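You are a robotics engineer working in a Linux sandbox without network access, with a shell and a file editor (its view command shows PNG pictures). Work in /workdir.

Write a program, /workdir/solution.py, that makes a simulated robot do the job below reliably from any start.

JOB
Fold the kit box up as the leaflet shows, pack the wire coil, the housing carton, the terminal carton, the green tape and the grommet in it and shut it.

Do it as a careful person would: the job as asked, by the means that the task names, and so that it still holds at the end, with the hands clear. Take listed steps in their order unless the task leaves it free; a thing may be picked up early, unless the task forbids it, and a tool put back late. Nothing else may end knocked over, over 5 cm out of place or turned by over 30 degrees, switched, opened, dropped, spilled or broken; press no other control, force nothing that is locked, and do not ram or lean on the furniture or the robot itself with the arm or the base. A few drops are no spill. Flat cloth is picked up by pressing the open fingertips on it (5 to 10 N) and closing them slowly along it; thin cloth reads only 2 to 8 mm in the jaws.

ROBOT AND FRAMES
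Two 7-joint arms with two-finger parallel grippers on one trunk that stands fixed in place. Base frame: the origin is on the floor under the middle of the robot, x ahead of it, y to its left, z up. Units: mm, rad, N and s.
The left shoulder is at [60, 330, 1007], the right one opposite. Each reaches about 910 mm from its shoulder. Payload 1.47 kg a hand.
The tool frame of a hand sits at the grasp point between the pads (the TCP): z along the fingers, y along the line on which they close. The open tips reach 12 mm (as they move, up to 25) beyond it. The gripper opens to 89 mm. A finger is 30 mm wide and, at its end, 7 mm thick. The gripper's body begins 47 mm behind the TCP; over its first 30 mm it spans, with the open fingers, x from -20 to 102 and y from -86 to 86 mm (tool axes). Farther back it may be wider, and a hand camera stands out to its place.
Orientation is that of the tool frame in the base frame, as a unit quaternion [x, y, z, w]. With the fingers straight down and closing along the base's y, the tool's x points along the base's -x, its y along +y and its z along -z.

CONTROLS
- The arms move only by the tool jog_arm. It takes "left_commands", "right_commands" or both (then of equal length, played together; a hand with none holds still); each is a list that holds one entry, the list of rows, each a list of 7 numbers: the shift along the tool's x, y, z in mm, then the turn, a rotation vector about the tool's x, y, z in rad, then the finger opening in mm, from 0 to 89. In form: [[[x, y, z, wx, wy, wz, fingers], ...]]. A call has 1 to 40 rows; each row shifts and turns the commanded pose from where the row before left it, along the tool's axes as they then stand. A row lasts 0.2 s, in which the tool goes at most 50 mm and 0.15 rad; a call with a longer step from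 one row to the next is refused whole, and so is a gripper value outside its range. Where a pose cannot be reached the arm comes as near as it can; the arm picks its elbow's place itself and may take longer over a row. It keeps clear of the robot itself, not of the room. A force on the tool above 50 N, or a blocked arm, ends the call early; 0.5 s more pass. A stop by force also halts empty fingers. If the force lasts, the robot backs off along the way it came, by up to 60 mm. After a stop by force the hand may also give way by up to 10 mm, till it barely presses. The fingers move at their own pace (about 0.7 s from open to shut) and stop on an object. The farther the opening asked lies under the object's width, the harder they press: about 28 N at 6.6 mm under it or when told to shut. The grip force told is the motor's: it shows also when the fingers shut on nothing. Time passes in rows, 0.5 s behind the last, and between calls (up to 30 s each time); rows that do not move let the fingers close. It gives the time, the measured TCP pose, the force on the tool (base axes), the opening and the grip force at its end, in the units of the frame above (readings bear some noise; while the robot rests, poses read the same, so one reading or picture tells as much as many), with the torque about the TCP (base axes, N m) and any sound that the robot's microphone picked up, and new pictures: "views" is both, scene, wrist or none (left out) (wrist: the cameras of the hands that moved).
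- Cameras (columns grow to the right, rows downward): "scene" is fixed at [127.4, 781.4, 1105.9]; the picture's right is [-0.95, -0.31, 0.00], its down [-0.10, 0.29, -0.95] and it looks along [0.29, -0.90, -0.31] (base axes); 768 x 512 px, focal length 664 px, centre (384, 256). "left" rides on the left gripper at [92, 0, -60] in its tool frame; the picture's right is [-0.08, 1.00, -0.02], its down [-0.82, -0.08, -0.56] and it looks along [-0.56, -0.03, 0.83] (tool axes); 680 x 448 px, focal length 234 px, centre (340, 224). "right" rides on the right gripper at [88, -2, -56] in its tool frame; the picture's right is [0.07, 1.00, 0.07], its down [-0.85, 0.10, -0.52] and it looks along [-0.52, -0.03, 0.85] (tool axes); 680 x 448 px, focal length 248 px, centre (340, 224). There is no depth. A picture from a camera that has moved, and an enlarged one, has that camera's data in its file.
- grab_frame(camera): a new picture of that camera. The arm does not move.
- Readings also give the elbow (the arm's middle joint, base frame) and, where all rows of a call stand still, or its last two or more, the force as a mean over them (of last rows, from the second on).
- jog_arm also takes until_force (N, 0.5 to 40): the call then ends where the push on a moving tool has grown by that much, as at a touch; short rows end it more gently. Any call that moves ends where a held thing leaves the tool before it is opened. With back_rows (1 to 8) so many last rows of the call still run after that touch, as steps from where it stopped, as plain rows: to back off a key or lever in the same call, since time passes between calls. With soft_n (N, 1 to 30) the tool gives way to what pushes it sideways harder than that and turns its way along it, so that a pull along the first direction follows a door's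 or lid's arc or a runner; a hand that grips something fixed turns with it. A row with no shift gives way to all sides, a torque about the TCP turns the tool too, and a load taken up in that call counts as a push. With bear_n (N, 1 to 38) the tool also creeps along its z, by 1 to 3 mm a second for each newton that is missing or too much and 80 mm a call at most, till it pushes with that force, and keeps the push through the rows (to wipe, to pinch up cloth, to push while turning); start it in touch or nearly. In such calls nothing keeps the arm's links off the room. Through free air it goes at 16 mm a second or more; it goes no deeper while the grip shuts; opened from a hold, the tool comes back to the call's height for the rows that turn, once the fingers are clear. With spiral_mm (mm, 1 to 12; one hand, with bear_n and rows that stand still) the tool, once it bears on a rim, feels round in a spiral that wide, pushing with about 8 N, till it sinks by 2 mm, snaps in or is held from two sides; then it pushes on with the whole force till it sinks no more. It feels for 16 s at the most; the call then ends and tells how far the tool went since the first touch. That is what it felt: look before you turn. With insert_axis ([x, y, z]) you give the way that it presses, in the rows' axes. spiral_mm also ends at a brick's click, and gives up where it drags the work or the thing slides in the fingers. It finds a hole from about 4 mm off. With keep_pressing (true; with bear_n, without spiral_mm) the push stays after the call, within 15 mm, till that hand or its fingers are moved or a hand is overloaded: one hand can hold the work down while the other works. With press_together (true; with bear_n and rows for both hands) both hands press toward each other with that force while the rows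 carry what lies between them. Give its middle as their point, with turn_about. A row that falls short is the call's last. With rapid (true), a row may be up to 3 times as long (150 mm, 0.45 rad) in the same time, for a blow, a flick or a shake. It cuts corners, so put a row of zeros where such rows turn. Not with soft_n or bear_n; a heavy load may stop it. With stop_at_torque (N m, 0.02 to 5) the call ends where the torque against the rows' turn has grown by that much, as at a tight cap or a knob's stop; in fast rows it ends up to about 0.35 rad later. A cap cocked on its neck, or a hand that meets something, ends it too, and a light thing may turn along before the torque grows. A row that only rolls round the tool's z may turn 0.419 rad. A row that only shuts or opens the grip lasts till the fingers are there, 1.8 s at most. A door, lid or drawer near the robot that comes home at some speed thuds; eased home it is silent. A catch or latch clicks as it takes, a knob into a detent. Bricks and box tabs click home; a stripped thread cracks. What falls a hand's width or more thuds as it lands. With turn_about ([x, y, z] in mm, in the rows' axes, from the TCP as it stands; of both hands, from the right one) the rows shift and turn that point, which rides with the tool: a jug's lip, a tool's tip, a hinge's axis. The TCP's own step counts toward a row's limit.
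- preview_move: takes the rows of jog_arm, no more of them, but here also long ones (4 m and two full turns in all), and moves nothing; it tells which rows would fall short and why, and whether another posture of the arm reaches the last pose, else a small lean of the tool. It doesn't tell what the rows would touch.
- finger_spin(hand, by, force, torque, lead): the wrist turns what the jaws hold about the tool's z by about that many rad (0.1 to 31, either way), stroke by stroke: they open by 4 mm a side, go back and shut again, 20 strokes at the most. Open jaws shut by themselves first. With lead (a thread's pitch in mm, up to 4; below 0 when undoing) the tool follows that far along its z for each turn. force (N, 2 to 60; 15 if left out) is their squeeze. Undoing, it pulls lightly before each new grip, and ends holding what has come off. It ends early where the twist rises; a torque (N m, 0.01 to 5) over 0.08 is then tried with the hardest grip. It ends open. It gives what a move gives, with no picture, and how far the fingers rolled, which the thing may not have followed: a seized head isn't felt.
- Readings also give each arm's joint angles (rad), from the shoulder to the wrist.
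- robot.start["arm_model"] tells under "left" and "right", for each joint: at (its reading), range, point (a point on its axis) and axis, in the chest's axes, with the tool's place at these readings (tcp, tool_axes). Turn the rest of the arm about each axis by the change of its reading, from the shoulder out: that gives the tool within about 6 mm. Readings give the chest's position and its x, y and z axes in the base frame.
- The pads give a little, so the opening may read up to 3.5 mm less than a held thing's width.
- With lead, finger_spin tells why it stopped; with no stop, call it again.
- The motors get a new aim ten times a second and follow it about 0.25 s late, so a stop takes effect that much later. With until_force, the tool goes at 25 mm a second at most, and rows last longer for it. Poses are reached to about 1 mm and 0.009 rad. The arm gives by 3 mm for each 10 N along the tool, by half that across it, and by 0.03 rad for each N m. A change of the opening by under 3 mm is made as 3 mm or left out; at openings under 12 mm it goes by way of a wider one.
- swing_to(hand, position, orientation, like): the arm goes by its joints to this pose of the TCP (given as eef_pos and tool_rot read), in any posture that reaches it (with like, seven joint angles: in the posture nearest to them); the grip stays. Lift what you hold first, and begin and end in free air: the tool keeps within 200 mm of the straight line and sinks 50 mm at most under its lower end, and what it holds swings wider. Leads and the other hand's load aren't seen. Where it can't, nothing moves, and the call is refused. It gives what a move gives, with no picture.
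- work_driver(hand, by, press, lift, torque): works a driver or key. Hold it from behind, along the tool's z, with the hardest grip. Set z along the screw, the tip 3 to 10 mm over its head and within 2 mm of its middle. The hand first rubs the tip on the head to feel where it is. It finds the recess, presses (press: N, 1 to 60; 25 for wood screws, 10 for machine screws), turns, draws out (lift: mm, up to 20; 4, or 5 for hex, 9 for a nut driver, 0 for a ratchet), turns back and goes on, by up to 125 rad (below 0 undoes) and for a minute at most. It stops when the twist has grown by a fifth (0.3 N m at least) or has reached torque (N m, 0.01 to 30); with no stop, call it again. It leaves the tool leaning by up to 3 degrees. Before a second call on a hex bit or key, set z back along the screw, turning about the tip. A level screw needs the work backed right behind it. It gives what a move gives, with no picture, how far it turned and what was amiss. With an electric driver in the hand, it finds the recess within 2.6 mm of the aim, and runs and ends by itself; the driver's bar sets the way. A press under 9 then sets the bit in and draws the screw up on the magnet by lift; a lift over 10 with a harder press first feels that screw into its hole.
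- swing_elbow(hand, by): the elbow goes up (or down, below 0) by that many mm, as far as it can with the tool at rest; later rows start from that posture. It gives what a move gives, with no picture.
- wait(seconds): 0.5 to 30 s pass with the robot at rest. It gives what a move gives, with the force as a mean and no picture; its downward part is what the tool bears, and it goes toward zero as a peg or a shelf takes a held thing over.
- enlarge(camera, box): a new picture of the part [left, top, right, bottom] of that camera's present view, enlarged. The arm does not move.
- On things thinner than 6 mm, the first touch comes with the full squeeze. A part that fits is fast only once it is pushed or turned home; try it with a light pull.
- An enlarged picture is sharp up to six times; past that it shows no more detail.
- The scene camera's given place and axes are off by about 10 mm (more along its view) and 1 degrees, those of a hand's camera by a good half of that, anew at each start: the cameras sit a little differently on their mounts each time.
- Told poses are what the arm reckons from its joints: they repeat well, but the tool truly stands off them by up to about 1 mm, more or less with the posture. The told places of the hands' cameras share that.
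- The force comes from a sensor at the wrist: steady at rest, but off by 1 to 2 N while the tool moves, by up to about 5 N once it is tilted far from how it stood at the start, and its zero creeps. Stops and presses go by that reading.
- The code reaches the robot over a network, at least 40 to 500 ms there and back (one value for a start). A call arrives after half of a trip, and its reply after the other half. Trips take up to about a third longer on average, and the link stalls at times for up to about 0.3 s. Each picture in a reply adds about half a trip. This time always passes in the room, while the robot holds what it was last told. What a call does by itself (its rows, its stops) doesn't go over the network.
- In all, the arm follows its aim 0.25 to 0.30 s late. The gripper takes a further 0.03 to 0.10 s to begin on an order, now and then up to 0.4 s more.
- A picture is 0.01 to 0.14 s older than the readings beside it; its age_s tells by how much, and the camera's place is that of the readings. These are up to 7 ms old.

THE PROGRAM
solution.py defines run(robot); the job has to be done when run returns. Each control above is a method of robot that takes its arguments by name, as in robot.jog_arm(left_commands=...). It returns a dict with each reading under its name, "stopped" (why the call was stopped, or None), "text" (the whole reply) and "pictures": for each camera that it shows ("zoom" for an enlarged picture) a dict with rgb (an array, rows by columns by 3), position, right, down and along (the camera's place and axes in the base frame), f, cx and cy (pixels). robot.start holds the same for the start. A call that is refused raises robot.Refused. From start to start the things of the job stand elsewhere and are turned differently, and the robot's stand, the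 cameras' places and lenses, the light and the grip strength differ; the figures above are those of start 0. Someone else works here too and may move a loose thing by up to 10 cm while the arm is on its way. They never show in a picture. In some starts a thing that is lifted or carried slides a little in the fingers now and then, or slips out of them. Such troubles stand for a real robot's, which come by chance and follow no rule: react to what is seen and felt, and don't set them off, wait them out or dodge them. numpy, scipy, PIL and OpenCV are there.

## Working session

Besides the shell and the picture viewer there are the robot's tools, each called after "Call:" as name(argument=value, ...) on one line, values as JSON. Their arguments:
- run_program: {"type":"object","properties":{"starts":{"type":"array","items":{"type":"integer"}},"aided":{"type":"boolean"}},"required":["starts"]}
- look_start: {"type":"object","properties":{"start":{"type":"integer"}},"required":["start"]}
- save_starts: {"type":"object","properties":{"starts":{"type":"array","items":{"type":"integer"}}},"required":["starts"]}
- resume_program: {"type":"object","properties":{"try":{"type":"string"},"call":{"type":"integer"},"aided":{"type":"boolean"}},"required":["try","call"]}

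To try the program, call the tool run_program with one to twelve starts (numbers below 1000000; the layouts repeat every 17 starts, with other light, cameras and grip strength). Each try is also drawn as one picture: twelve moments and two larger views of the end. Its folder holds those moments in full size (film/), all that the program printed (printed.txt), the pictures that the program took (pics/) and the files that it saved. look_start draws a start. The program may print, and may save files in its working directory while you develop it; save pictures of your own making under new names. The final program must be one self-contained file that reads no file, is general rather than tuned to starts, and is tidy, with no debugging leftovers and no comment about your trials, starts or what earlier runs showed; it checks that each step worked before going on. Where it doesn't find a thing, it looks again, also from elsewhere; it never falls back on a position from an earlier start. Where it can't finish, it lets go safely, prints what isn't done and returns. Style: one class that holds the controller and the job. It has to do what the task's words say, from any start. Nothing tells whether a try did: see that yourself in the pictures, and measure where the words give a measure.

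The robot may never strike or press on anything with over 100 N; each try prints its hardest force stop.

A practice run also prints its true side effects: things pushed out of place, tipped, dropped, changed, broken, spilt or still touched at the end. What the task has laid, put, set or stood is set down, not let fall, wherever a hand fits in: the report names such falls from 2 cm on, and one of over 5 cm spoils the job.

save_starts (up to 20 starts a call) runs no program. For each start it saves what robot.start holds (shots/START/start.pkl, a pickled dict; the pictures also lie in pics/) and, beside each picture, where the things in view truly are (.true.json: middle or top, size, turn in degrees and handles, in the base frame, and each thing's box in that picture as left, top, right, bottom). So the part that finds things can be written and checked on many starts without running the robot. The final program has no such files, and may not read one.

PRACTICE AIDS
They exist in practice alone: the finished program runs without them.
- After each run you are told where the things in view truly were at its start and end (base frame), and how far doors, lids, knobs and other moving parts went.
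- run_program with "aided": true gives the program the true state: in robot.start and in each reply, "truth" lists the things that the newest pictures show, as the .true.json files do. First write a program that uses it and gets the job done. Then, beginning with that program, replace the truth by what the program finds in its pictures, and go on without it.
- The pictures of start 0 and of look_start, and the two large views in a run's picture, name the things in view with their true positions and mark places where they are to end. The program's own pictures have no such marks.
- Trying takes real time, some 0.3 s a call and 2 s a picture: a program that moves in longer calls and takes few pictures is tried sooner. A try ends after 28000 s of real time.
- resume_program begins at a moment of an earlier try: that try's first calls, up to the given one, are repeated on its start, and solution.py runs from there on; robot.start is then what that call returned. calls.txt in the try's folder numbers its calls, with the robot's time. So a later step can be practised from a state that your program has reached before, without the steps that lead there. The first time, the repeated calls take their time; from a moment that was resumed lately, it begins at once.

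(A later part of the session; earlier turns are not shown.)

Call:
run_program(starts=[64,46,96,81,115,132,149,114], aided=true)

```text
start 64: the program ran to its end; ended at 720 s after 310 calls; force stops 0; side effects: none; picture: runs/083_start64/film.png
truly, at the start (base frame, mm): kit box middle [620.0, 151.0, 746.0], turned 174.0 degrees; wire coil middle [725.0, -274.0, 753.0]; kit box inside top [619.0, 150.0, 747.0], turned 174.0 degrees; housing carton middle [430.0, 286.0, 759.0], turned -70.0 degrees; terminal carton middle [598.0, 488.0, 757.0], turned -14.0 degrees; green tape middle [662.0, -431.0, 753.0], turned 104.0 degrees; grommet middle [540.0, -267.0, 758.0], turned -113.0 degrees; kit box right lid wing middle [487.0, -79.0, 746.0], turned to 0.0 degrees (shut 90.0, open 0.0); kit box right side middle [503.0, 164.0, 746.0], turned to 0.0 degrees (shut 90.0, open 0.0); kit box right front ear middle [516.0, 285.0, 746.0], turned to -0.0 degrees (shut 90.0, open 0.0); kit box lid flap middle [582.0, -199.0, 746.0], turned to 0.0 degrees (shut 90.0, open 0.0); kit box lid middle [594.0, -87.0, 746.0], turned to 0.0 degrees (shut 90.0, open 0.0); kit box right back ear middle [490.0, 43.0, 746.0], turned to 0.0 degrees (shut 90.0, open 0.0); kit box front wall middle [633.0, 273.0, 746.0], turned to -0.0 degrees (shut 90.0, open 0.0); kit box back wall middle [607.0, 30.0, 746.0], turned to -0.0 degrees (shut 90.0, open 0.0); kit box wall top middle [636.0, 302.0, 746.0], turned to -0.0 degrees (shut 90.0, open 0.0)
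truly, at the end (base frame, mm): kit box middle [507.0, 109.0, 746.0], turned 179.0 degrees; wire coil middle [542.0, 145.0, 756.0]; kit box inside top [507.0, 107.0, 747.0], turned 179.0 degrees; housing carton middle [549.0, 61.0, 762.0], turned -91.0 degrees; terminal carton middle [462.0, 157.0, 760.0], turned -1.0 degrees; green tape middle [470.0, 98.0, 756.0], turned -166.0 degrees; grommet middle [485.0, 45.0, 761.0], turned -29.0 degrees; kit box wall top middle [509.0, 202.0, 797.0], turned to 91.7 degrees (shut 90.0, open 0.0); kit box front wall middle [509.0, 206.0, 771.0], turned to 89.4 degrees (shut 90.0, open 0.0); kit box inner wall middle [509.0, 199.0, 771.0], turned to 87.5 degrees (shut 90.0, open 0.0); kit box lid middle [507.0, 103.0, 793.0], turned to 93.3 degrees (shut 90.0, open 0.0); kit box right side middle [416.0, 110.0, 771.0], turned to 90.3 degrees (shut 90.0, open 0.0); kit box right lid wing middle [420.0, 107.0, 773.0], turned to 88.0 degrees (shut 90.0, open 0.0); spray bottle middle [795.0, -528.0, 879.0], turned -39.0 degrees; kit box left side middle [599.0, 108.0, 771.0], turned to 89.9 degrees (shut 90.0, open 0.0)
truly, parts that move: kit box right lid wing turns from 90 (shut) to 0 (open) degrees: 0 at the start, 0 to 147.8 on the way, 88 at the end; kit box right side turns from 90 (shut) to 0 (open) degrees: 0 at the start, 0 to 149.6 on the way, 90.3 at the end; kit box right front ear turns from 90 (shut) to 0 (open) degrees: -0 at the start, -40.3 to 153.5 on the way, 89.6 at the end; kit box lid flap turns from 90 (shut) to 0 (open) degrees: 0 at the start, -30.3 to 131.7 on the way, 86.7 at the end; kit box lid turns from 90 (shut) to 0 (open) degrees: 0 at the start, -1.8 to 93.3 on the way, 93.3 at the end; kit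 box right back ear turns from 90 (shut) to 0 (open) degrees: 0 at the start, -40.3 to 153.4 on the way, 89.5 at the end; kit box front wall turns from 90 (shut) to 0 (open) degrees: -0 at the start, -0 to 90.4 on the way, 89.4 at the end; kit box back wall turns from 90 (shut) to 0 (open) degrees: -0 at the start, -0 to 88.8 on the way, 88.8 at the end
survey:39 lay_out:78 fold_sides:110 fold_front:150 fold_back:175 fold_lid:201 pack:283 shut:306 let_go:309 elbow -386@8

start 46: the program ran to its end; ended at 748 s after 336 calls; force stops 0; side effects: none; picture: runs/083_start46/film.png
truly, at the start (base frame, mm): kit box middle [536.0, -253.0, 737.0], turned 13.0 degrees; wire coil middle [345.0, -465.0, 745.0]; kit box inside top [535.0, -252.0, 739.0], turned 13.0 degrees; housing carton middle [602.0, 209.0, 750.0], turned -44.0 degrees; terminal carton middle [444.0, -530.0, 749.0], turned -37.0 degrees; green tape middle [588.0, -518.0, 745.0], turned 155.0 degrees; grommet middle [760.0, 51.0, 749.0], turned -28.0 degrees; kit box lid middle [483.0, -20.0, 737.0], turned to 0.0 degrees (shut 90.0, open 0.0); kit box left lid wing middle [377.0, -41.0, 737.0], turned to 0.0 degrees (shut 90.0, open 0.0); kit box lid flap middle [458.0, 89.0, 737.0], turned to 0.0 degrees (shut 90.0, open 0.0); kit box right lid wing middle [586.0, 7.0, 737.0], turned to 0.0 degrees (shut 90.0, open 0.0); kit box back wall middle [509.0, -134.0, 737.0], turned to -0.0 degrees (shut 90.0, open 0.0); kit box left back ear middle [395.0, -161.0, 737.0], turned to 0.0 degrees (shut 90.0, open 0.0); kit box right back ear middle [623.0, -109.0, 737.0], turned to 0.0 degrees (shut 90.0, open 0.0); kit box left front ear middle [449.0, -399.0, 737.0], turned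 to -0.0 degrees (shut 90.0, open 0.0); kit box left side middle [422.0, -280.0, 737.0], turned to 0.0 degrees (shut 90.0, open 0.0)
truly, at the end (base frame, mm): kit box middle [471.0, -126.0, 737.0], turned -2.0 degrees; wire coil middle [508.0, -161.0, 748.0]; kit box inside top [471.0, -124.0, 739.0], turned -2.0 degrees; housing carton middle [517.0, -81.0, 753.0], turned -91.0 degrees; terminal carton middle [424.0, -172.0, 752.0], turned -2.0 degrees; green tape middle [434.0, -113.0, 748.0], turned -100.0 degrees; grommet middle [451.0, -61.0, 752.0], turned -90.0 degrees; kit box wall top middle [468.0, -219.0, 788.0], turned to 91.5 degrees (shut 90.0, open 0.0); kit box front wall middle [468.0, -222.0, 763.0], turned to 89.4 degrees (shut 90.0, open 0.0); kit box inner wall middle [468.0, -215.0, 763.0], turned to 87.7 degrees (shut 90.0, open 0.0); kit box lid flap middle [468.0, -212.0, 761.0], turned to 88.1 degrees (shut 90.0, open 0.0); kit box lid middle [471.0, -120.0, 785.0], turned to 92.1 degrees (shut 90.0, open 0.0); kit box right lid wing middle [558.0, -126.0, 765.0], turned to 88.0 degrees (shut 90.0, open 0.0); kit box right side middle [562.0, -128.0, 763.0], turned to 90.0 degrees (shut 90.0, open 0.0); spray bottle middle [808.0, 314.0, 871.0], turned -46.0 degrees; kit box left lid wing middle [383.0, -120.0, 765.0], turned to 88.0 degrees (shut 90.0, open 0.0)
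truly, parts that move: kit box lid turns from 90 (shut) to 0 (open) degrees: 0 at the start, -1.9 to 92.1 on the way, 92.1 at the end; kit box left lid wing turns from 90 (shut) to 0 (open) degrees: 0 at the start, 0 to 146.9 on the way, 88 at the end; kit box lid flap turns from 90 (shut) to 0 (open) degrees: 0 at the start, -30.5 to 132 on the way, 88.1 at the end; kit box right lid wing turns from 90 (shut) to 0 (open) degrees: 0 at the start, 0 to 147.9 on the way, 88 at the end; kit box back wall turns from 90 (shut) to 0 (open) degrees: -0 at the start, -0 to 90 on the way, 90 at the end; kit box left back ear turns from 90 (shut) to 0 (open) degrees: 0 at the start, -38.9 to 153.4 on the way, 89.6 at the end; kit box right back ear turns from 90 (shut) to 0 (open) degrees: 0 at the start, -34.1 to 155.8 on the way, 89.6 at the end; kit box left front ear turns from 90 (shut) to 0 (open) degrees: -0 at the start, -39 to 152.2 on the way, 89.6 at the end
survey:35 lay_out:85 fold_sides:119 fold_front:159 fold_back:184 fold_lid:210 pack:309 shut:332 let_go:335 elbow -388@265

start 96: the program ran to its end; ended at 841 s after 325 calls; force stops 0; side effects: none; picture: runs/083_start96/film.png
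truly, at the start (base frame, mm): kit box middle [457.0, -83.0, 739.0], turned -10.0 degrees; wire coil middle [693.0, -482.0, 745.0]; kit box inside top [458.0, -81.0, 740.0], turned -10.0 degrees; housing carton middle [404.0, -389.0, 751.0], turned -161.0 degrees; terminal carton middle [503.0, -369.0, 750.0], turned 25.0 degrees; green tape middle [423.0, 374.0, 747.0], turned -114.0 degrees; grommet middle [379.0, 298.0, 750.0], turned -173.0 degrees; kit box back wall middle [479.0, 37.0, 739.0], turned to -0.0 degrees (shut 90.0, open 0.0); kit box lid middle [500.0, 152.0, 739.0], turned to 0.0 degrees (shut 90.0, open 0.0); kit box inner wall middle [425.0, -260.0, 739.0], turned to 0.0 degrees (shut 90.0, open 0.0); kit box right front ear middle [551.0, -225.0, 739.0], turned to -0.0 degrees (shut 90.0, open 0.0); kit box right back ear middle [594.0, 16.0, 739.0], turned to 0.0 degrees (shut 90.0, open 0.0); kit box right lid wing middle [606.0, 136.0, 739.0], turned to 0.0 degrees (shut 90.0, open 0.0); kit box left back ear middle [364.0, 58.0, 739.0], turned to 0.0 degrees (shut 90.0, open 0.0); kit box left lid wing middle [396.0, 175.0, 739.0], turned to 0.0 degrees (shut 90.0, open 0.0); kit box wall top middle [430.0, -232.0, 739.0], turned to -0.0 degrees (shut 90.0, open 0.0)
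truly, at the end (base frame, mm): kit box middle [437.0, -81.0, 739.0], turned -7.0 degrees; grommet middle [423.0, -15.0, 753.0], turned 97.0 degrees; spray bottle middle [399.0, -587.0, 872.0], turned -38.0 degrees; kit box wall top middle [426.0, -174.0, 790.0], turned to 91.9 degrees (shut 90.0, open 0.0); kit box front wall middle [426.0, -177.0, 765.0], turned to 89.5 degrees (shut 90.0, open 0.0); kit box lid flap middle [427.0, -166.0, 770.0], turned to 87.8 degrees (shut 90.0, open 0.0); kit box lid middle [438.0, -74.0, 790.0], turned to 91.9 degrees (shut 90.0, open 0.0); box leaflet middle [772.0, -196.0, 870.0], turned -91.0 degrees; kit box right lid wing middle [524.0, -88.0, 770.0], turned to 88.3 degrees (shut 90.0, open 0.0); kit box right side middle [527.0, -92.0, 765.0], turned to 90.2 degrees (shut 90.0, open 0.0)
truly, parts that move: kit box back wall turns from 90 (shut) to 0 (open) degrees: -0 at the start, -0 to 87.8 on the way, 87.8 at the end; kit box lid turns from 90 (shut) to 0 (open) degrees: 0 at the start, -1.7 to 92 on the way, 91.9 at the end; kit box inner wall turns from 90 (shut) to 0 (open) degrees: 0 at the start, 0 to 108.9 on the way, 87.3 at the end; kit box right front ear turns from 90 (shut) to 0 (open) degrees: -0 at the start, -39.8 to 151.9 on the way, 89.6 at the end; kit box right back ear turns from 90 (shut) to 0 (open) degrees: 0 at the start, -39.8 to 153.1 on the way, 86.5 at the end; kit box right lid wing turns from 90 (shut) to 0 (open) degrees: 0 at the start, 0 to 148.2 on the way, 88.3 at the end; kit box left back ear turns from 90 (shut) to 0 (open) degrees: 0 at the start, -35.5 to 154.1 on the way, 89.5 at the end; kit box left lid wing turns from 90 (shut) to 0 (open) degrees: 0 at the start, 0 to 147.4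 on the way, 88 at the end
survey:35 lay_out:73 fold_sides:107 fold_front:147 fold_back:171 fold_lid:197 pack:298 shut:321 let_go:324 elbow -499@0

start 81: the program ran to its end; ended at 325 s after 139 calls; force stops 0; side effects: kit box is still touched; picture: runs/083_start81/film.png
truly, at the start (base frame, mm): kit box middle [619.0, 151.0, 746.0], turned 174.0 degrees; wire coil middle [726.0, -273.0, 753.0]; kit box inside top [619.0, 150.0, 747.0], turned 174.0 degrees; housing carton middle [430.0, 286.0, 759.0], turned -70.0 degrees; terminal carton middle [598.0, 488.0, 757.0], turned -14.0 degrees; green tape middle [662.0, -431.0, 753.0], turned 104.0 degrees; grommet middle [540.0, -267.0, 758.0], turned -113.0 degrees; kit box right side middle [503.0, 164.0, 746.0], turned to 0.0 degrees (shut 90.0, open 0.0); kit box right front ear middle [516.0, 286.0, 746.0], turned to -0.0 degrees (shut 90.0, open 0.0); kit box right back ear middle [490.0, 43.0, 746.0], turned to 0.0 degrees (shut 90.0, open 0.0); kit box right lid wing middle [487.0, -79.0, 746.0], turned to 0.0 degrees (shut 90.0, open 0.0); kit box lid flap middle [582.0, -198.0, 746.0], turned to 0.0 degrees (shut 90.0, open 0.0); kit box front wall middle [632.0, 273.0, 746.0], turned to -0.0 degrees (shut 90.0, open 0.0); kit box lid middle [594.0, -87.0, 746.0], turned to 0.0 degrees (shut 90.0, open 0.0); kit box wall top middle [635.0, 302.0, 746.0], turned to -0.0 degrees (shut 90.0, open 0.0); kit box back wall middle [607.0, 30.0, 746.0], turned to -0.0 degrees (shut 90.0, open 0.0)
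truly, at the end (base frame, mm): kit box middle [507.0, 110.0, 746.0], turned 179.0 degrees; kit box inside top [507.0, 109.0, 747.0], turned 179.0 degrees; housing carton middle [445.0, 414.0, 759.0], turned -70.0 degrees; terminal carton middle [598.0, 488.0, 757.0], turned -14.0 degrees; grommet middle [538.0, -335.0, 758.0], turned -114.0 degrees; kit box back wall middle [504.0, -12.0, 746.0], turned to 0.0 degrees (shut 90.0, open 0.0); kit box right front ear middle [443.0, 205.0, 774.0], turned to 89.5 degrees (shut 90.0, open 0.0); kit box right side middle [412.0, 112.0, 771.0], turned to 83.7 degrees (shut 90.0, open 0.0); kit box right back ear middle [400.0, -8.0, 770.0], turned to -20.6 degrees (shut 90.0, open 0.0); kit box left side middle [601.0, 108.0, 771.0], turned to 82.5 degrees (shut 90.0, open 0.0); kit box front wall middle [509.0, 233.0, 746.0], turned to 0.0 degrees (shut 90.0, open 0.0); kit box left back ear middle [606.0, -12.0, 770.0], turned to -14.3 degrees (shut 90.0, open 0.0); kit box wall top middle [509.0, 261.0, 746.0], turned to 0.0 degrees (shut 90.0, open 0.0); kit box inner wall middle [510.0, 290.0, 746.0], turned to -0.0 degrees (shut 90.0, open 0.0); kit box left front ear middle [574.0, 204.0, 775.0], turned to 87.1 degrees (shut 90.0, open 0.0); kit box lid middle [502.0, -129.0, 746.0], turned to -0.0 degrees (shut 90.0, open 0.0)
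truly, parts that move: kit box right side turns from 90 (shut) to 0 (open) degrees: 0 at the start, 0 to 149.8 on the way, 83.7 at the end; kit box right front ear turns from 90 (shut) to 0 (open) degrees: -0 at the start, -41.4 to 153 on the way, 89.5 at the end; kit box right back ear turns from 90 (shut) to 0 (open) degrees: 0 at the start, -41.3 to 0 on the way, -20.6 at the end; kit box right lid wing turns from 90 (shut) to 0 (open) degrees: 0 at the start, 0 to 0 on the way, 0 at the end; kit box lid flap turns from 90 (shut) to 0 (open) degrees: 0 at the start, 0 to 0 on the way, 0 at the end; kit box front wall turns from 90 (shut) to 0 (open) degrees: -0 at the start, -0 to 0.1 on the way, 0 at the end; kit box lid turns from 90 (shut) to 0 (open) degrees: 0 at the start, -0.2 to 0 on the way, -0 at the end; kit box wall top turns from 90 (shut) to 0 (open) degrees: -0 at the start, -0 to -0 on the way, 0 at the end
FAILED 138 RuntimeError('a front ear was not felt') ['fold_front', 'insist']
survey:38 lay_out:78 fold_sides:110 elbow -399@0

start 115: the program ran to its end; ended at 832 s after 314 calls; force stops 0; side effects: none; picture: runs/083_start115/film.png
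truly, at the start (base frame, mm): kit box middle [619.0, 151.0, 746.0], turned 174.0 degrees; wire coil middle [726.0, -273.0, 753.0]; kit box inside top [619.0, 150.0, 747.0], turned 174.0 degrees; housing carton middle [430.0, 286.0, 759.0], turned -70.0 degrees; terminal carton middle [598.0, 488.0, 757.0], turned -14.0 degrees; green tape middle [662.0, -431.0, 753.0], turned 104.0 degrees; grommet middle [540.0, -267.0, 758.0], turned -113.0 degrees; kit box right side middle [503.0, 164.0, 746.0], turned to 0.0 degrees (shut 90.0, open 0.0); kit box right front ear middle [516.0, 286.0, 746.0], turned to -0.0 degrees (shut 90.0, open 0.0); kit box front wall middle [632.0, 273.0, 746.0], turned to -0.0 degrees (shut 90.0, open 0.0); kit box right back ear middle [490.0, 43.0, 746.0], turned to 0.0 degrees (shut 90.0, open 0.0); kit box wall top middle [635.0, 302.0, 746.0], turned to -0.0 degrees (shut 90.0, open 0.0); kit box inner wall middle [638.0, 330.0, 746.0], turned to 0.0 degrees (shut 90.0, open 0.0); kit box back wall middle [607.0, 30.0, 746.0], turned to -0.0 degrees (shut 90.0, open 0.0); kit box right lid wing middle [487.0, -79.0, 746.0], turned to 0.0 degrees (shut 90.0, open 0.0); kit box lid flap middle [582.0, -198.0, 746.0], turned to 0.0 degrees (shut 90.0, open 0.0)
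truly, at the end (base frame, mm): kit box middle [514.0, 115.0, 746.0], turned 175.0 degrees; wire coil middle [554.0, 150.0, 756.0]; kit box inside top [514.0, 113.0, 747.0], turned 175.0 degrees; housing carton middle [555.0, 64.0, 762.0], turned -94.0 degrees; terminal carton middle [473.0, 165.0, 760.0], turned -4.0 degrees; green tape middle [476.0, 106.0, 756.0], turned 112.0 degrees; grommet middle [488.0, 52.0, 761.0], turned -36.0 degrees; kit box wall top middle [522.0, 208.0, 797.0], turned to 91.6 degrees (shut 90.0, open 0.0); kit box front wall middle [522.0, 211.0, 771.0], turned to 89.5 degrees (shut 90.0, open 0.0); kit box lid flap middle [521.0, 200.0, 776.0], turned to 87.6 degrees (shut 90.0, open 0.0); kit box inner wall middle [521.0, 204.0, 771.0], turned to 87.6 degrees (shut 90.0, open 0.0); kit box lid middle [514.0, 108.0, 797.0], turned to 92.1 degrees (shut 90.0, open 0.0); kit box right lid wing middle [427.0, 118.0, 777.0], turned to 88.2 degrees (shut 90.0, open 0.0); kit box right side middle [423.0, 122.0, 771.0], turned to 91.0 degrees (shut 90.0, open 0.0); spray bottle middle [796.0, -528.0, 879.0], turned -39.0 degrees; kit box left side middle [605.0, 108.0, 771.0], turned to 90.3 degrees (shut 90.0, open 0.0)
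truly, parts that move: kit box right side turns from 90 (shut) to 0 (open) degrees: 0 at the start, 0 to 150.7 on the way, 91 at the end; kit box right front ear turns from 90 (shut) to 0 (open) degrees: -0 at the start, -44.8 to 152.7 on the way, 89.6 at the end; kit box front wall turns from 90 (shut) to 0 (open) degrees: -0 at the start, -0 to 90.5 on the way, 89.5 at the end; kit box right back ear turns from 90 (shut) to 0 (open) degrees: 0 at the start, -44.7 to 156.3 on the way, 89.5 at the end; kit box wall top turns from 90 (shut) to 0 (open) degrees: -0 at the start, -0 to 96.7 on the way, 91.6 at the end; kit box inner wall turns from 90 (shut) to 0 (open) degrees: 0 at the start, 0 to 109.3 on the way, 87.6 at the end; kit box back wall turns from 90 (shut) to 0 (open) degrees: -0 at the start, -0 to 87.8 on the way, 87.8 at the end; kit box right lid wing turns from 90 (shut) to 0 (open) degrees: 0 at the start, 0 to 147.4 on the way, 88.2 at the end
survey:38 lay_out:78 fold_sides:111 fold_front:151 fold_back:175 fold_lid:201 pack:287 shut:310 let_go:313 elbow -489@0

start 132: the program ran to its end; ended at 762 s after 310 calls; force stops 0; side effects: none; picture: runs/083_start132/film.png
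truly, at the start (base frame, mm): kit box middle [619.0, 151.0, 746.0], turned 174.0 degrees; wire coil middle [726.0, -273.0, 753.0]; kit box inside top [619.0, 150.0, 747.0], turned 174.0 degrees; housing carton middle [430.0, 286.0, 759.0], turned -70.0 degrees; terminal carton middle [598.0, 488.0, 757.0], turned -14.0 degrees; green tape middle [662.0, -431.0, 753.0], turned 104.0 degrees; grommet middle [540.0, -267.0, 758.0], turned -113.0 degrees; kit box right lid wing middle [487.0, -79.0, 746.0], turned to 0.0 degrees (shut 90.0, open 0.0); kit box lid flap middle [582.0, -198.0, 746.0], turned to 0.0 degrees (shut 90.0, open 0.0); kit box lid middle [594.0, -87.0, 746.0], turned to 0.0 degrees (shut 90.0, open 0.0); kit box right side middle [503.0, 164.0, 746.0], turned to 0.0 degrees (shut 90.0, open 0.0); kit box right back ear middle [490.0, 43.0, 746.0], turned to 0.0 degrees (shut 90.0, open 0.0); kit box right front ear middle [516.0, 286.0, 746.0], turned to -0.0 degrees (shut 90.0, open 0.0); kit box back wall middle [607.0, 30.0, 746.0], turned to -0.0 degrees (shut 90.0, open 0.0); kit box left lid wing middle [700.0, -101.0, 746.0], turned to 0.0 degrees (shut 90.0, open 0.0); kit box front wall middle [632.0, 273.0, 746.0], turned to -0.0 degrees (shut 90.0, open 0.0)
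truly, at the end (base frame, mm): kit box middle [511.0, 116.0, 746.0], turned 173.0 degrees; wire coil middle [551.0, 149.0, 756.0]; kit box inside top [511.0, 115.0, 747.0], turned 173.0 degrees; housing carton middle [550.0, 64.0, 762.0], turned -97.0 degrees; terminal carton middle [472.0, 170.0, 760.0], turned -7.0 degrees; green tape middle [472.0, 111.0, 756.0], turned -177.0 degrees; grommet middle [480.0, 55.0, 761.0], turned -38.0 degrees; kit box wall top middle [523.0, 209.0, 797.0], turned to 90.8 degrees (shut 90.0, open 0.0); kit box front wall middle [524.0, 212.0, 771.0], turned to 89.4 degrees (shut 90.0, open 0.0); kit box inner wall middle [523.0, 205.0, 771.0], turned to 88.4 degrees (shut 90.0, open 0.0); kit box lid flap middle [522.0, 202.0, 769.0], turned to 88.1 degrees (shut 90.0, open 0.0); kit box lid middle [511.0, 111.0, 793.0], turned to 92.1 degrees (shut 90.0, open 0.0); kit box right lid wing middle [424.0, 125.0, 773.0], turned to 88.1 degrees (shut 90.0, open 0.0); kit box right side middle [421.0, 128.0, 771.0], turned to 90.5 degrees (shut 90.0, open 0.0); spray bottle middle [796.0, -528.0, 879.0], turned -39.0 degrees; kit box left lid wing middle [598.0, 103.0, 773.0], turned to 88.2 degrees (shut 90.0, open 0.0)
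truly, parts that move: kit box right lid wing turns from 90 (shut) to 0 (open) degrees: 0 at the start, 0 to 147.5 on the way, 88.1 at the end; kit box lid flap turns from 90 (shut) to 0 (open) degrees: 0 at the start, -30.5 to 132 on the way, 88.1 at the end; kit box lid turns from 90 (shut) to 0 (open) degrees: 0 at the start, -2 to 92.1 on the way, 92.1 at the end; kit box right side turns from 90 (shut) to 0 (open) degrees: 0 at the start, 0 to 149.4 on the way, 90.5 at the end; kit box right back ear turns from 90 (shut) to 0 (open) degrees: 0 at the start, -40.6 to 156.2 on the way, 89.6 at the end; kit box right front ear turns from 90 (shut) to 0 (open) degrees: -0 at the start, -40.6 to 153.5 on the way, 89.6 at the end; kit box back wall turns from 90 (shut) to 0 (open) degrees: -0 at the start, -0 to 89.9 on the way, 89.9 at the end; kit box left lid wing turns from 90 (shut) to 0 (open) degrees: 0 at the start, 0 to 148.1 on the way, 88.2 at the end
survey:37 lay_out:77 fold_sides:110 fold_front:149 fold_back:173 fold_lid:199 pack:283 shut:306 let_go:309 elbow -371@254

start 149: the program ran to its end; ended at 703 s after 312 calls; force stops 0; side effects: none; picture: runs/083_start149/film.png
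truly, at the start (base frame, mm): kit box middle [619.0, 151.0, 746.0], turned 174.0 degrees; wire coil middle [726.0, -273.0, 753.0]; kit box inside top [619.0, 150.0, 747.0], turned 174.0 degrees; housing carton middle [430.0, 286.0, 759.0], turned -70.0 degrees; terminal carton middle [598.0, 488.0, 757.0], turned -14.0 degrees; green tape middle [662.0, -431.0, 753.0], turned 104.0 degrees; grommet middle [540.0, -267.0, 758.0], turned -113.0 degrees; kit box lid flap middle [582.0, -198.0, 746.0], turned to 0.0 degrees (shut 90.0, open 0.0); kit box right side middle [503.0, 164.0, 746.0], turned to 0.0 degrees (shut 90.0, open 0.0); kit box right lid wing middle [487.0, -79.0, 746.0], turned to 0.0 degrees (shut 90.0, open 0.0); kit box lid middle [594.0, -87.0, 746.0], turned to 0.0 degrees (shut 90.0, open 0.0); kit box right back ear middle [490.0, 43.0, 746.0], turned to 0.0 degrees (shut 90.0, open 0.0); kit box right front ear middle [516.0, 286.0, 746.0], turned to -0.0 degrees (shut 90.0, open 0.0); kit box left lid wing middle [700.0, -101.0, 746.0], turned to 0.0 degrees (shut 90.0, open 0.0); kit box back wall middle [607.0, 30.0, 746.0], turned to -0.0 degrees (shut 90.0, open 0.0); kit box front wall middle [632.0, 273.0, 746.0], turned to -0.0 degrees (shut 90.0, open 0.0)
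truly, at the end (base frame, mm): kit box middle [509.0, 110.0, 746.0], turned 174.0 degrees; wire coil middle [549.0, 144.0, 756.0]; kit box inside top [509.0, 108.0, 747.0], turned 174.0 degrees; housing carton middle [547.0, 58.0, 762.0], turned -97.0 degrees; terminal carton middle [471.0, 162.0, 760.0], turned -6.0 degrees; green tape middle [471.0, 102.0, 756.0], turned -171.0 degrees; grommet middle [479.0, 47.0, 761.0], turned -28.0 degrees; kit box wall top middle [519.0, 203.0, 797.0], turned to 89.8 degrees (shut 90.0, open 0.0); kit box front wall middle [520.0, 206.0, 771.0], turned to 89.4 degrees (shut 90.0, open 0.0); kit box inner wall middle [519.0, 199.0, 772.0], turned to 89.4 degrees (shut 90.0, open 0.0); kit box lid middle [508.0, 105.0, 793.0], turned to 91.8 degrees (shut 90.0, open 0.0); kit box right lid wing middle [422.0, 118.0, 773.0], turned to 88.1 degrees (shut 90.0, open 0.0); kit box right side middle [418.0, 120.0, 771.0], turned to 90.4 degrees (shut 90.0, open 0.0); spray bottle middle [796.0, -528.0, 879.0], turned -39.0 degrees; kit box left lid wing middle [596.0, 98.0, 773.0], turned to 88.5 degrees (shut 90.0, open 0.0); kit box left side middle [600.0, 100.0, 771.0], turned to 89.4 degrees (shut 90.0, open 0.0)
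truly, parts that move: kit box lid flap turns from 90 (shut) to 0 (open) degrees: 0 at the start, -31.4 to 132.3 on the way, 88.4 at the end; kit box right side turns from 90 (shut) to 0 (open) degrees: 0 at the start, 0 to 150.6 on the way, 90.4 at the end; kit box right lid wing turns from 90 (shut) to 0 (open) degrees: 0 at the start, -0.1 to 147.4 on the way, 88.1 at the end; kit box lid turns from 90 (shut) to 0 (open) degrees: 0 at the start, -1.8 to 91.8 on the way, 91.8 at the end; kit box right back ear turns from 90 (shut) to 0 (open) degrees: 0 at the start, -44.1 to 156.4 on the way, 89.8 at the end; kit box right front ear turns from 90 (shut) to 0 (open) degrees: -0 at the start, -44.2 to 153.6 on the way, 89.6 at the end; kit box left lid wing turns from 90 (shut) to 0 (open) degrees: 0 at the start, -0.1 to 148.7 on the way, 88.5 at the end; kit box back wall turns from 90 (shut) to 0 (open) degrees: -0 at the start, -0 to 90.2 on the way, 90.2 at the end
survey:38 lay_out:78 fold_sides:111 fold_front:150 fold_back:174 fold_lid:200 pack:285 shut:308 let_go:311 elbow -454@0

start 114: the program ran to its end; ended at 761 s after 334 calls; force stops 0; side effects: none; picture: runs/083_start114/film.png
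truly, at the start (base frame, mm): kit box middle [536.0, -253.0, 737.0], turned 13.0 degrees; wire coil middle [345.0, -465.0, 745.0]; kit box inside top [535.0, -252.0, 739.0], turned 13.0 degrees; housing carton middle [602.0, 209.0, 750.0], turned -44.0 degrees; terminal carton middle [444.0, -530.0, 749.0], turned -37.0 degrees; green tape middle [588.0, -518.0, 745.0], turned 155.0 degrees; grommet middle [760.0, 51.0, 749.0], turned -28.0 degrees; kit box left front ear middle [449.0, -399.0, 737.0], turned to -0.0 degrees (shut 90.0, open 0.0); kit box left lid wing middle [377.0, -41.0, 737.0], turned to 0.0 degrees (shut 90.0, open 0.0); kit box lid middle [483.0, -20.0, 737.0], turned to 0.0 degrees (shut 90.0, open 0.0); kit box left side middle [422.0, -280.0, 737.0], turned to 0.0 degrees (shut 90.0, open 0.0); kit box wall top middle [569.0, -401.0, 737.0], turned to -0.0 degrees (shut 90.0, open 0.0); kit box front wall middle [563.0, -373.0, 737.0], turned to -0.0 degrees (shut 90.0, open 0.0); kit box inner wall middle [576.0, -429.0, 737.0], turned to 0.0 degrees (shut 90.0, open 0.0); kit box left back ear middle [395.0, -161.0, 737.0], turned to 0.0 degrees (shut 90.0, open 0.0); kit box lid flap middle [458.0, 89.0, 737.0], turned to 0.0 degrees (shut 90.0, open 0.0)
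truly, at the end (base frame, mm): kit box middle [471.0, -129.0, 737.0], turned -2.0 degrees; wire coil middle [506.0, -165.0, 748.0]; kit box inside top [471.0, -127.0, 739.0], turned -2.0 degrees; housing carton middle [516.0, -82.0, 753.0], turned -92.0 degrees; green tape middle [434.0, -116.0, 748.0], turned -72.0 degrees; grommet middle [452.0, -63.0, 752.0], turned -97.0 degrees; kit box wall top middle [467.0, -222.0, 788.0], turned to 90.7 degrees (shut 90.0, open 0.0); kit box front wall middle [467.0, -225.0, 763.0], turned to 89.4 degrees (shut 90.0, open 0.0); kit box lid flap middle [468.0, -214.0, 767.0], turned to 87.1 degrees (shut 90.0, open 0.0); kit box inner wall middle [468.0, -218.0, 763.0], turned to 88.5 degrees (shut 90.0, open 0.0); kit box lid middle [471.0, -121.0, 788.0], turned to 92.6 degrees (shut 90.0, open 0.0); kit box right lid wing middle [559.0, -128.0, 768.0], turned to 88.0 degrees (shut 90.0, open 0.0); kit box right side middle [562.0, -132.0, 763.0], turned to 90.1 degrees (shut 90.0, open 0.0); kit box left lid wing middle [383.0, -122.0, 768.0], turned to 88.3 degrees (shut 90.0, open 0.0); spray bottle middle [808.0, 314.0, 871.0], turned -46.0 degrees; kit box left side middle [379.0, -125.0, 763.0], turned to 90.3 degrees (shut 90.0, open 0.0)
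truly, parts that move: kit box left front ear turns from 90 (shut) to 0 (open) degrees: -0 at the start, -39.5 to 153.4 on the way, 89.6 at the end; kit box left lid wing turns from 90 (shut) to 0 (open) degrees: 0 at the start, 0 to 148.3 on the way, 88.3 at the end; kit box lid turns from 90 (shut) to 0 (open) degrees: 0 at the start, -1.7 to 92.9 on the way, 92.6 at the end; kit box left side turns from 90 (shut) to 0 (open) degrees: 0 at the start, 0 to 149.4 on the way, 90.3 at the end; kit box wall top turns from 90 (shut) to 0 (open) degrees: -0 at the start, -0 to 97.3 on the way, 90.7 at the end; kit box front wall turns from 90 (shut) to 0 (open) degrees: -0 at the start, -0 to 90.4 on the way, 89.4 at the end; kit box inner wall turns from 90 (shut) to 0 (open) degrees: 0 at the start, 0 to 109 on the way, 88.5 at the end; kit box left back ear turns from 90 (shut) to 0 (open) degrees: 0 at the start, -39.5 to 153.6 on the way, 89.5 at the end
survey:34 lay_out:71 fold_sides:103 fold_front:143 fold_back:167 fold_lid:193 pack:307 shut:330 let_go:333 elbow -402@53
```

```bash
cd /workdir && wc -l src/*.py && ls runs | tail -30
```

```text
   28 src/10_head.py
   37 src/12_things.py
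  101 src/20_math.py
  174 src/22_pictures.py
  229 src/30_motion.py
  179 src/40_sight.py
  130 src/50_handling.py
  126 src/60_layout.py
  271 src/70_folding.py
  132 src/80_packing.py
 1407 total
073_start1008
073_start1009
073_start1010
073_start1011
074_start1000
074_start1001
075_start1000
075_start1001
076_start1000
077_start1000
078_start1000
078_start1001
078_start38
078_start46
078_start56
078_start64
078_start75
078_start96
079_start64
080_start64
081_start64
082_start64
083_start114
083_start115
083_start132
083_start149
083_start46
083_start64
083_start81
083_start96
```

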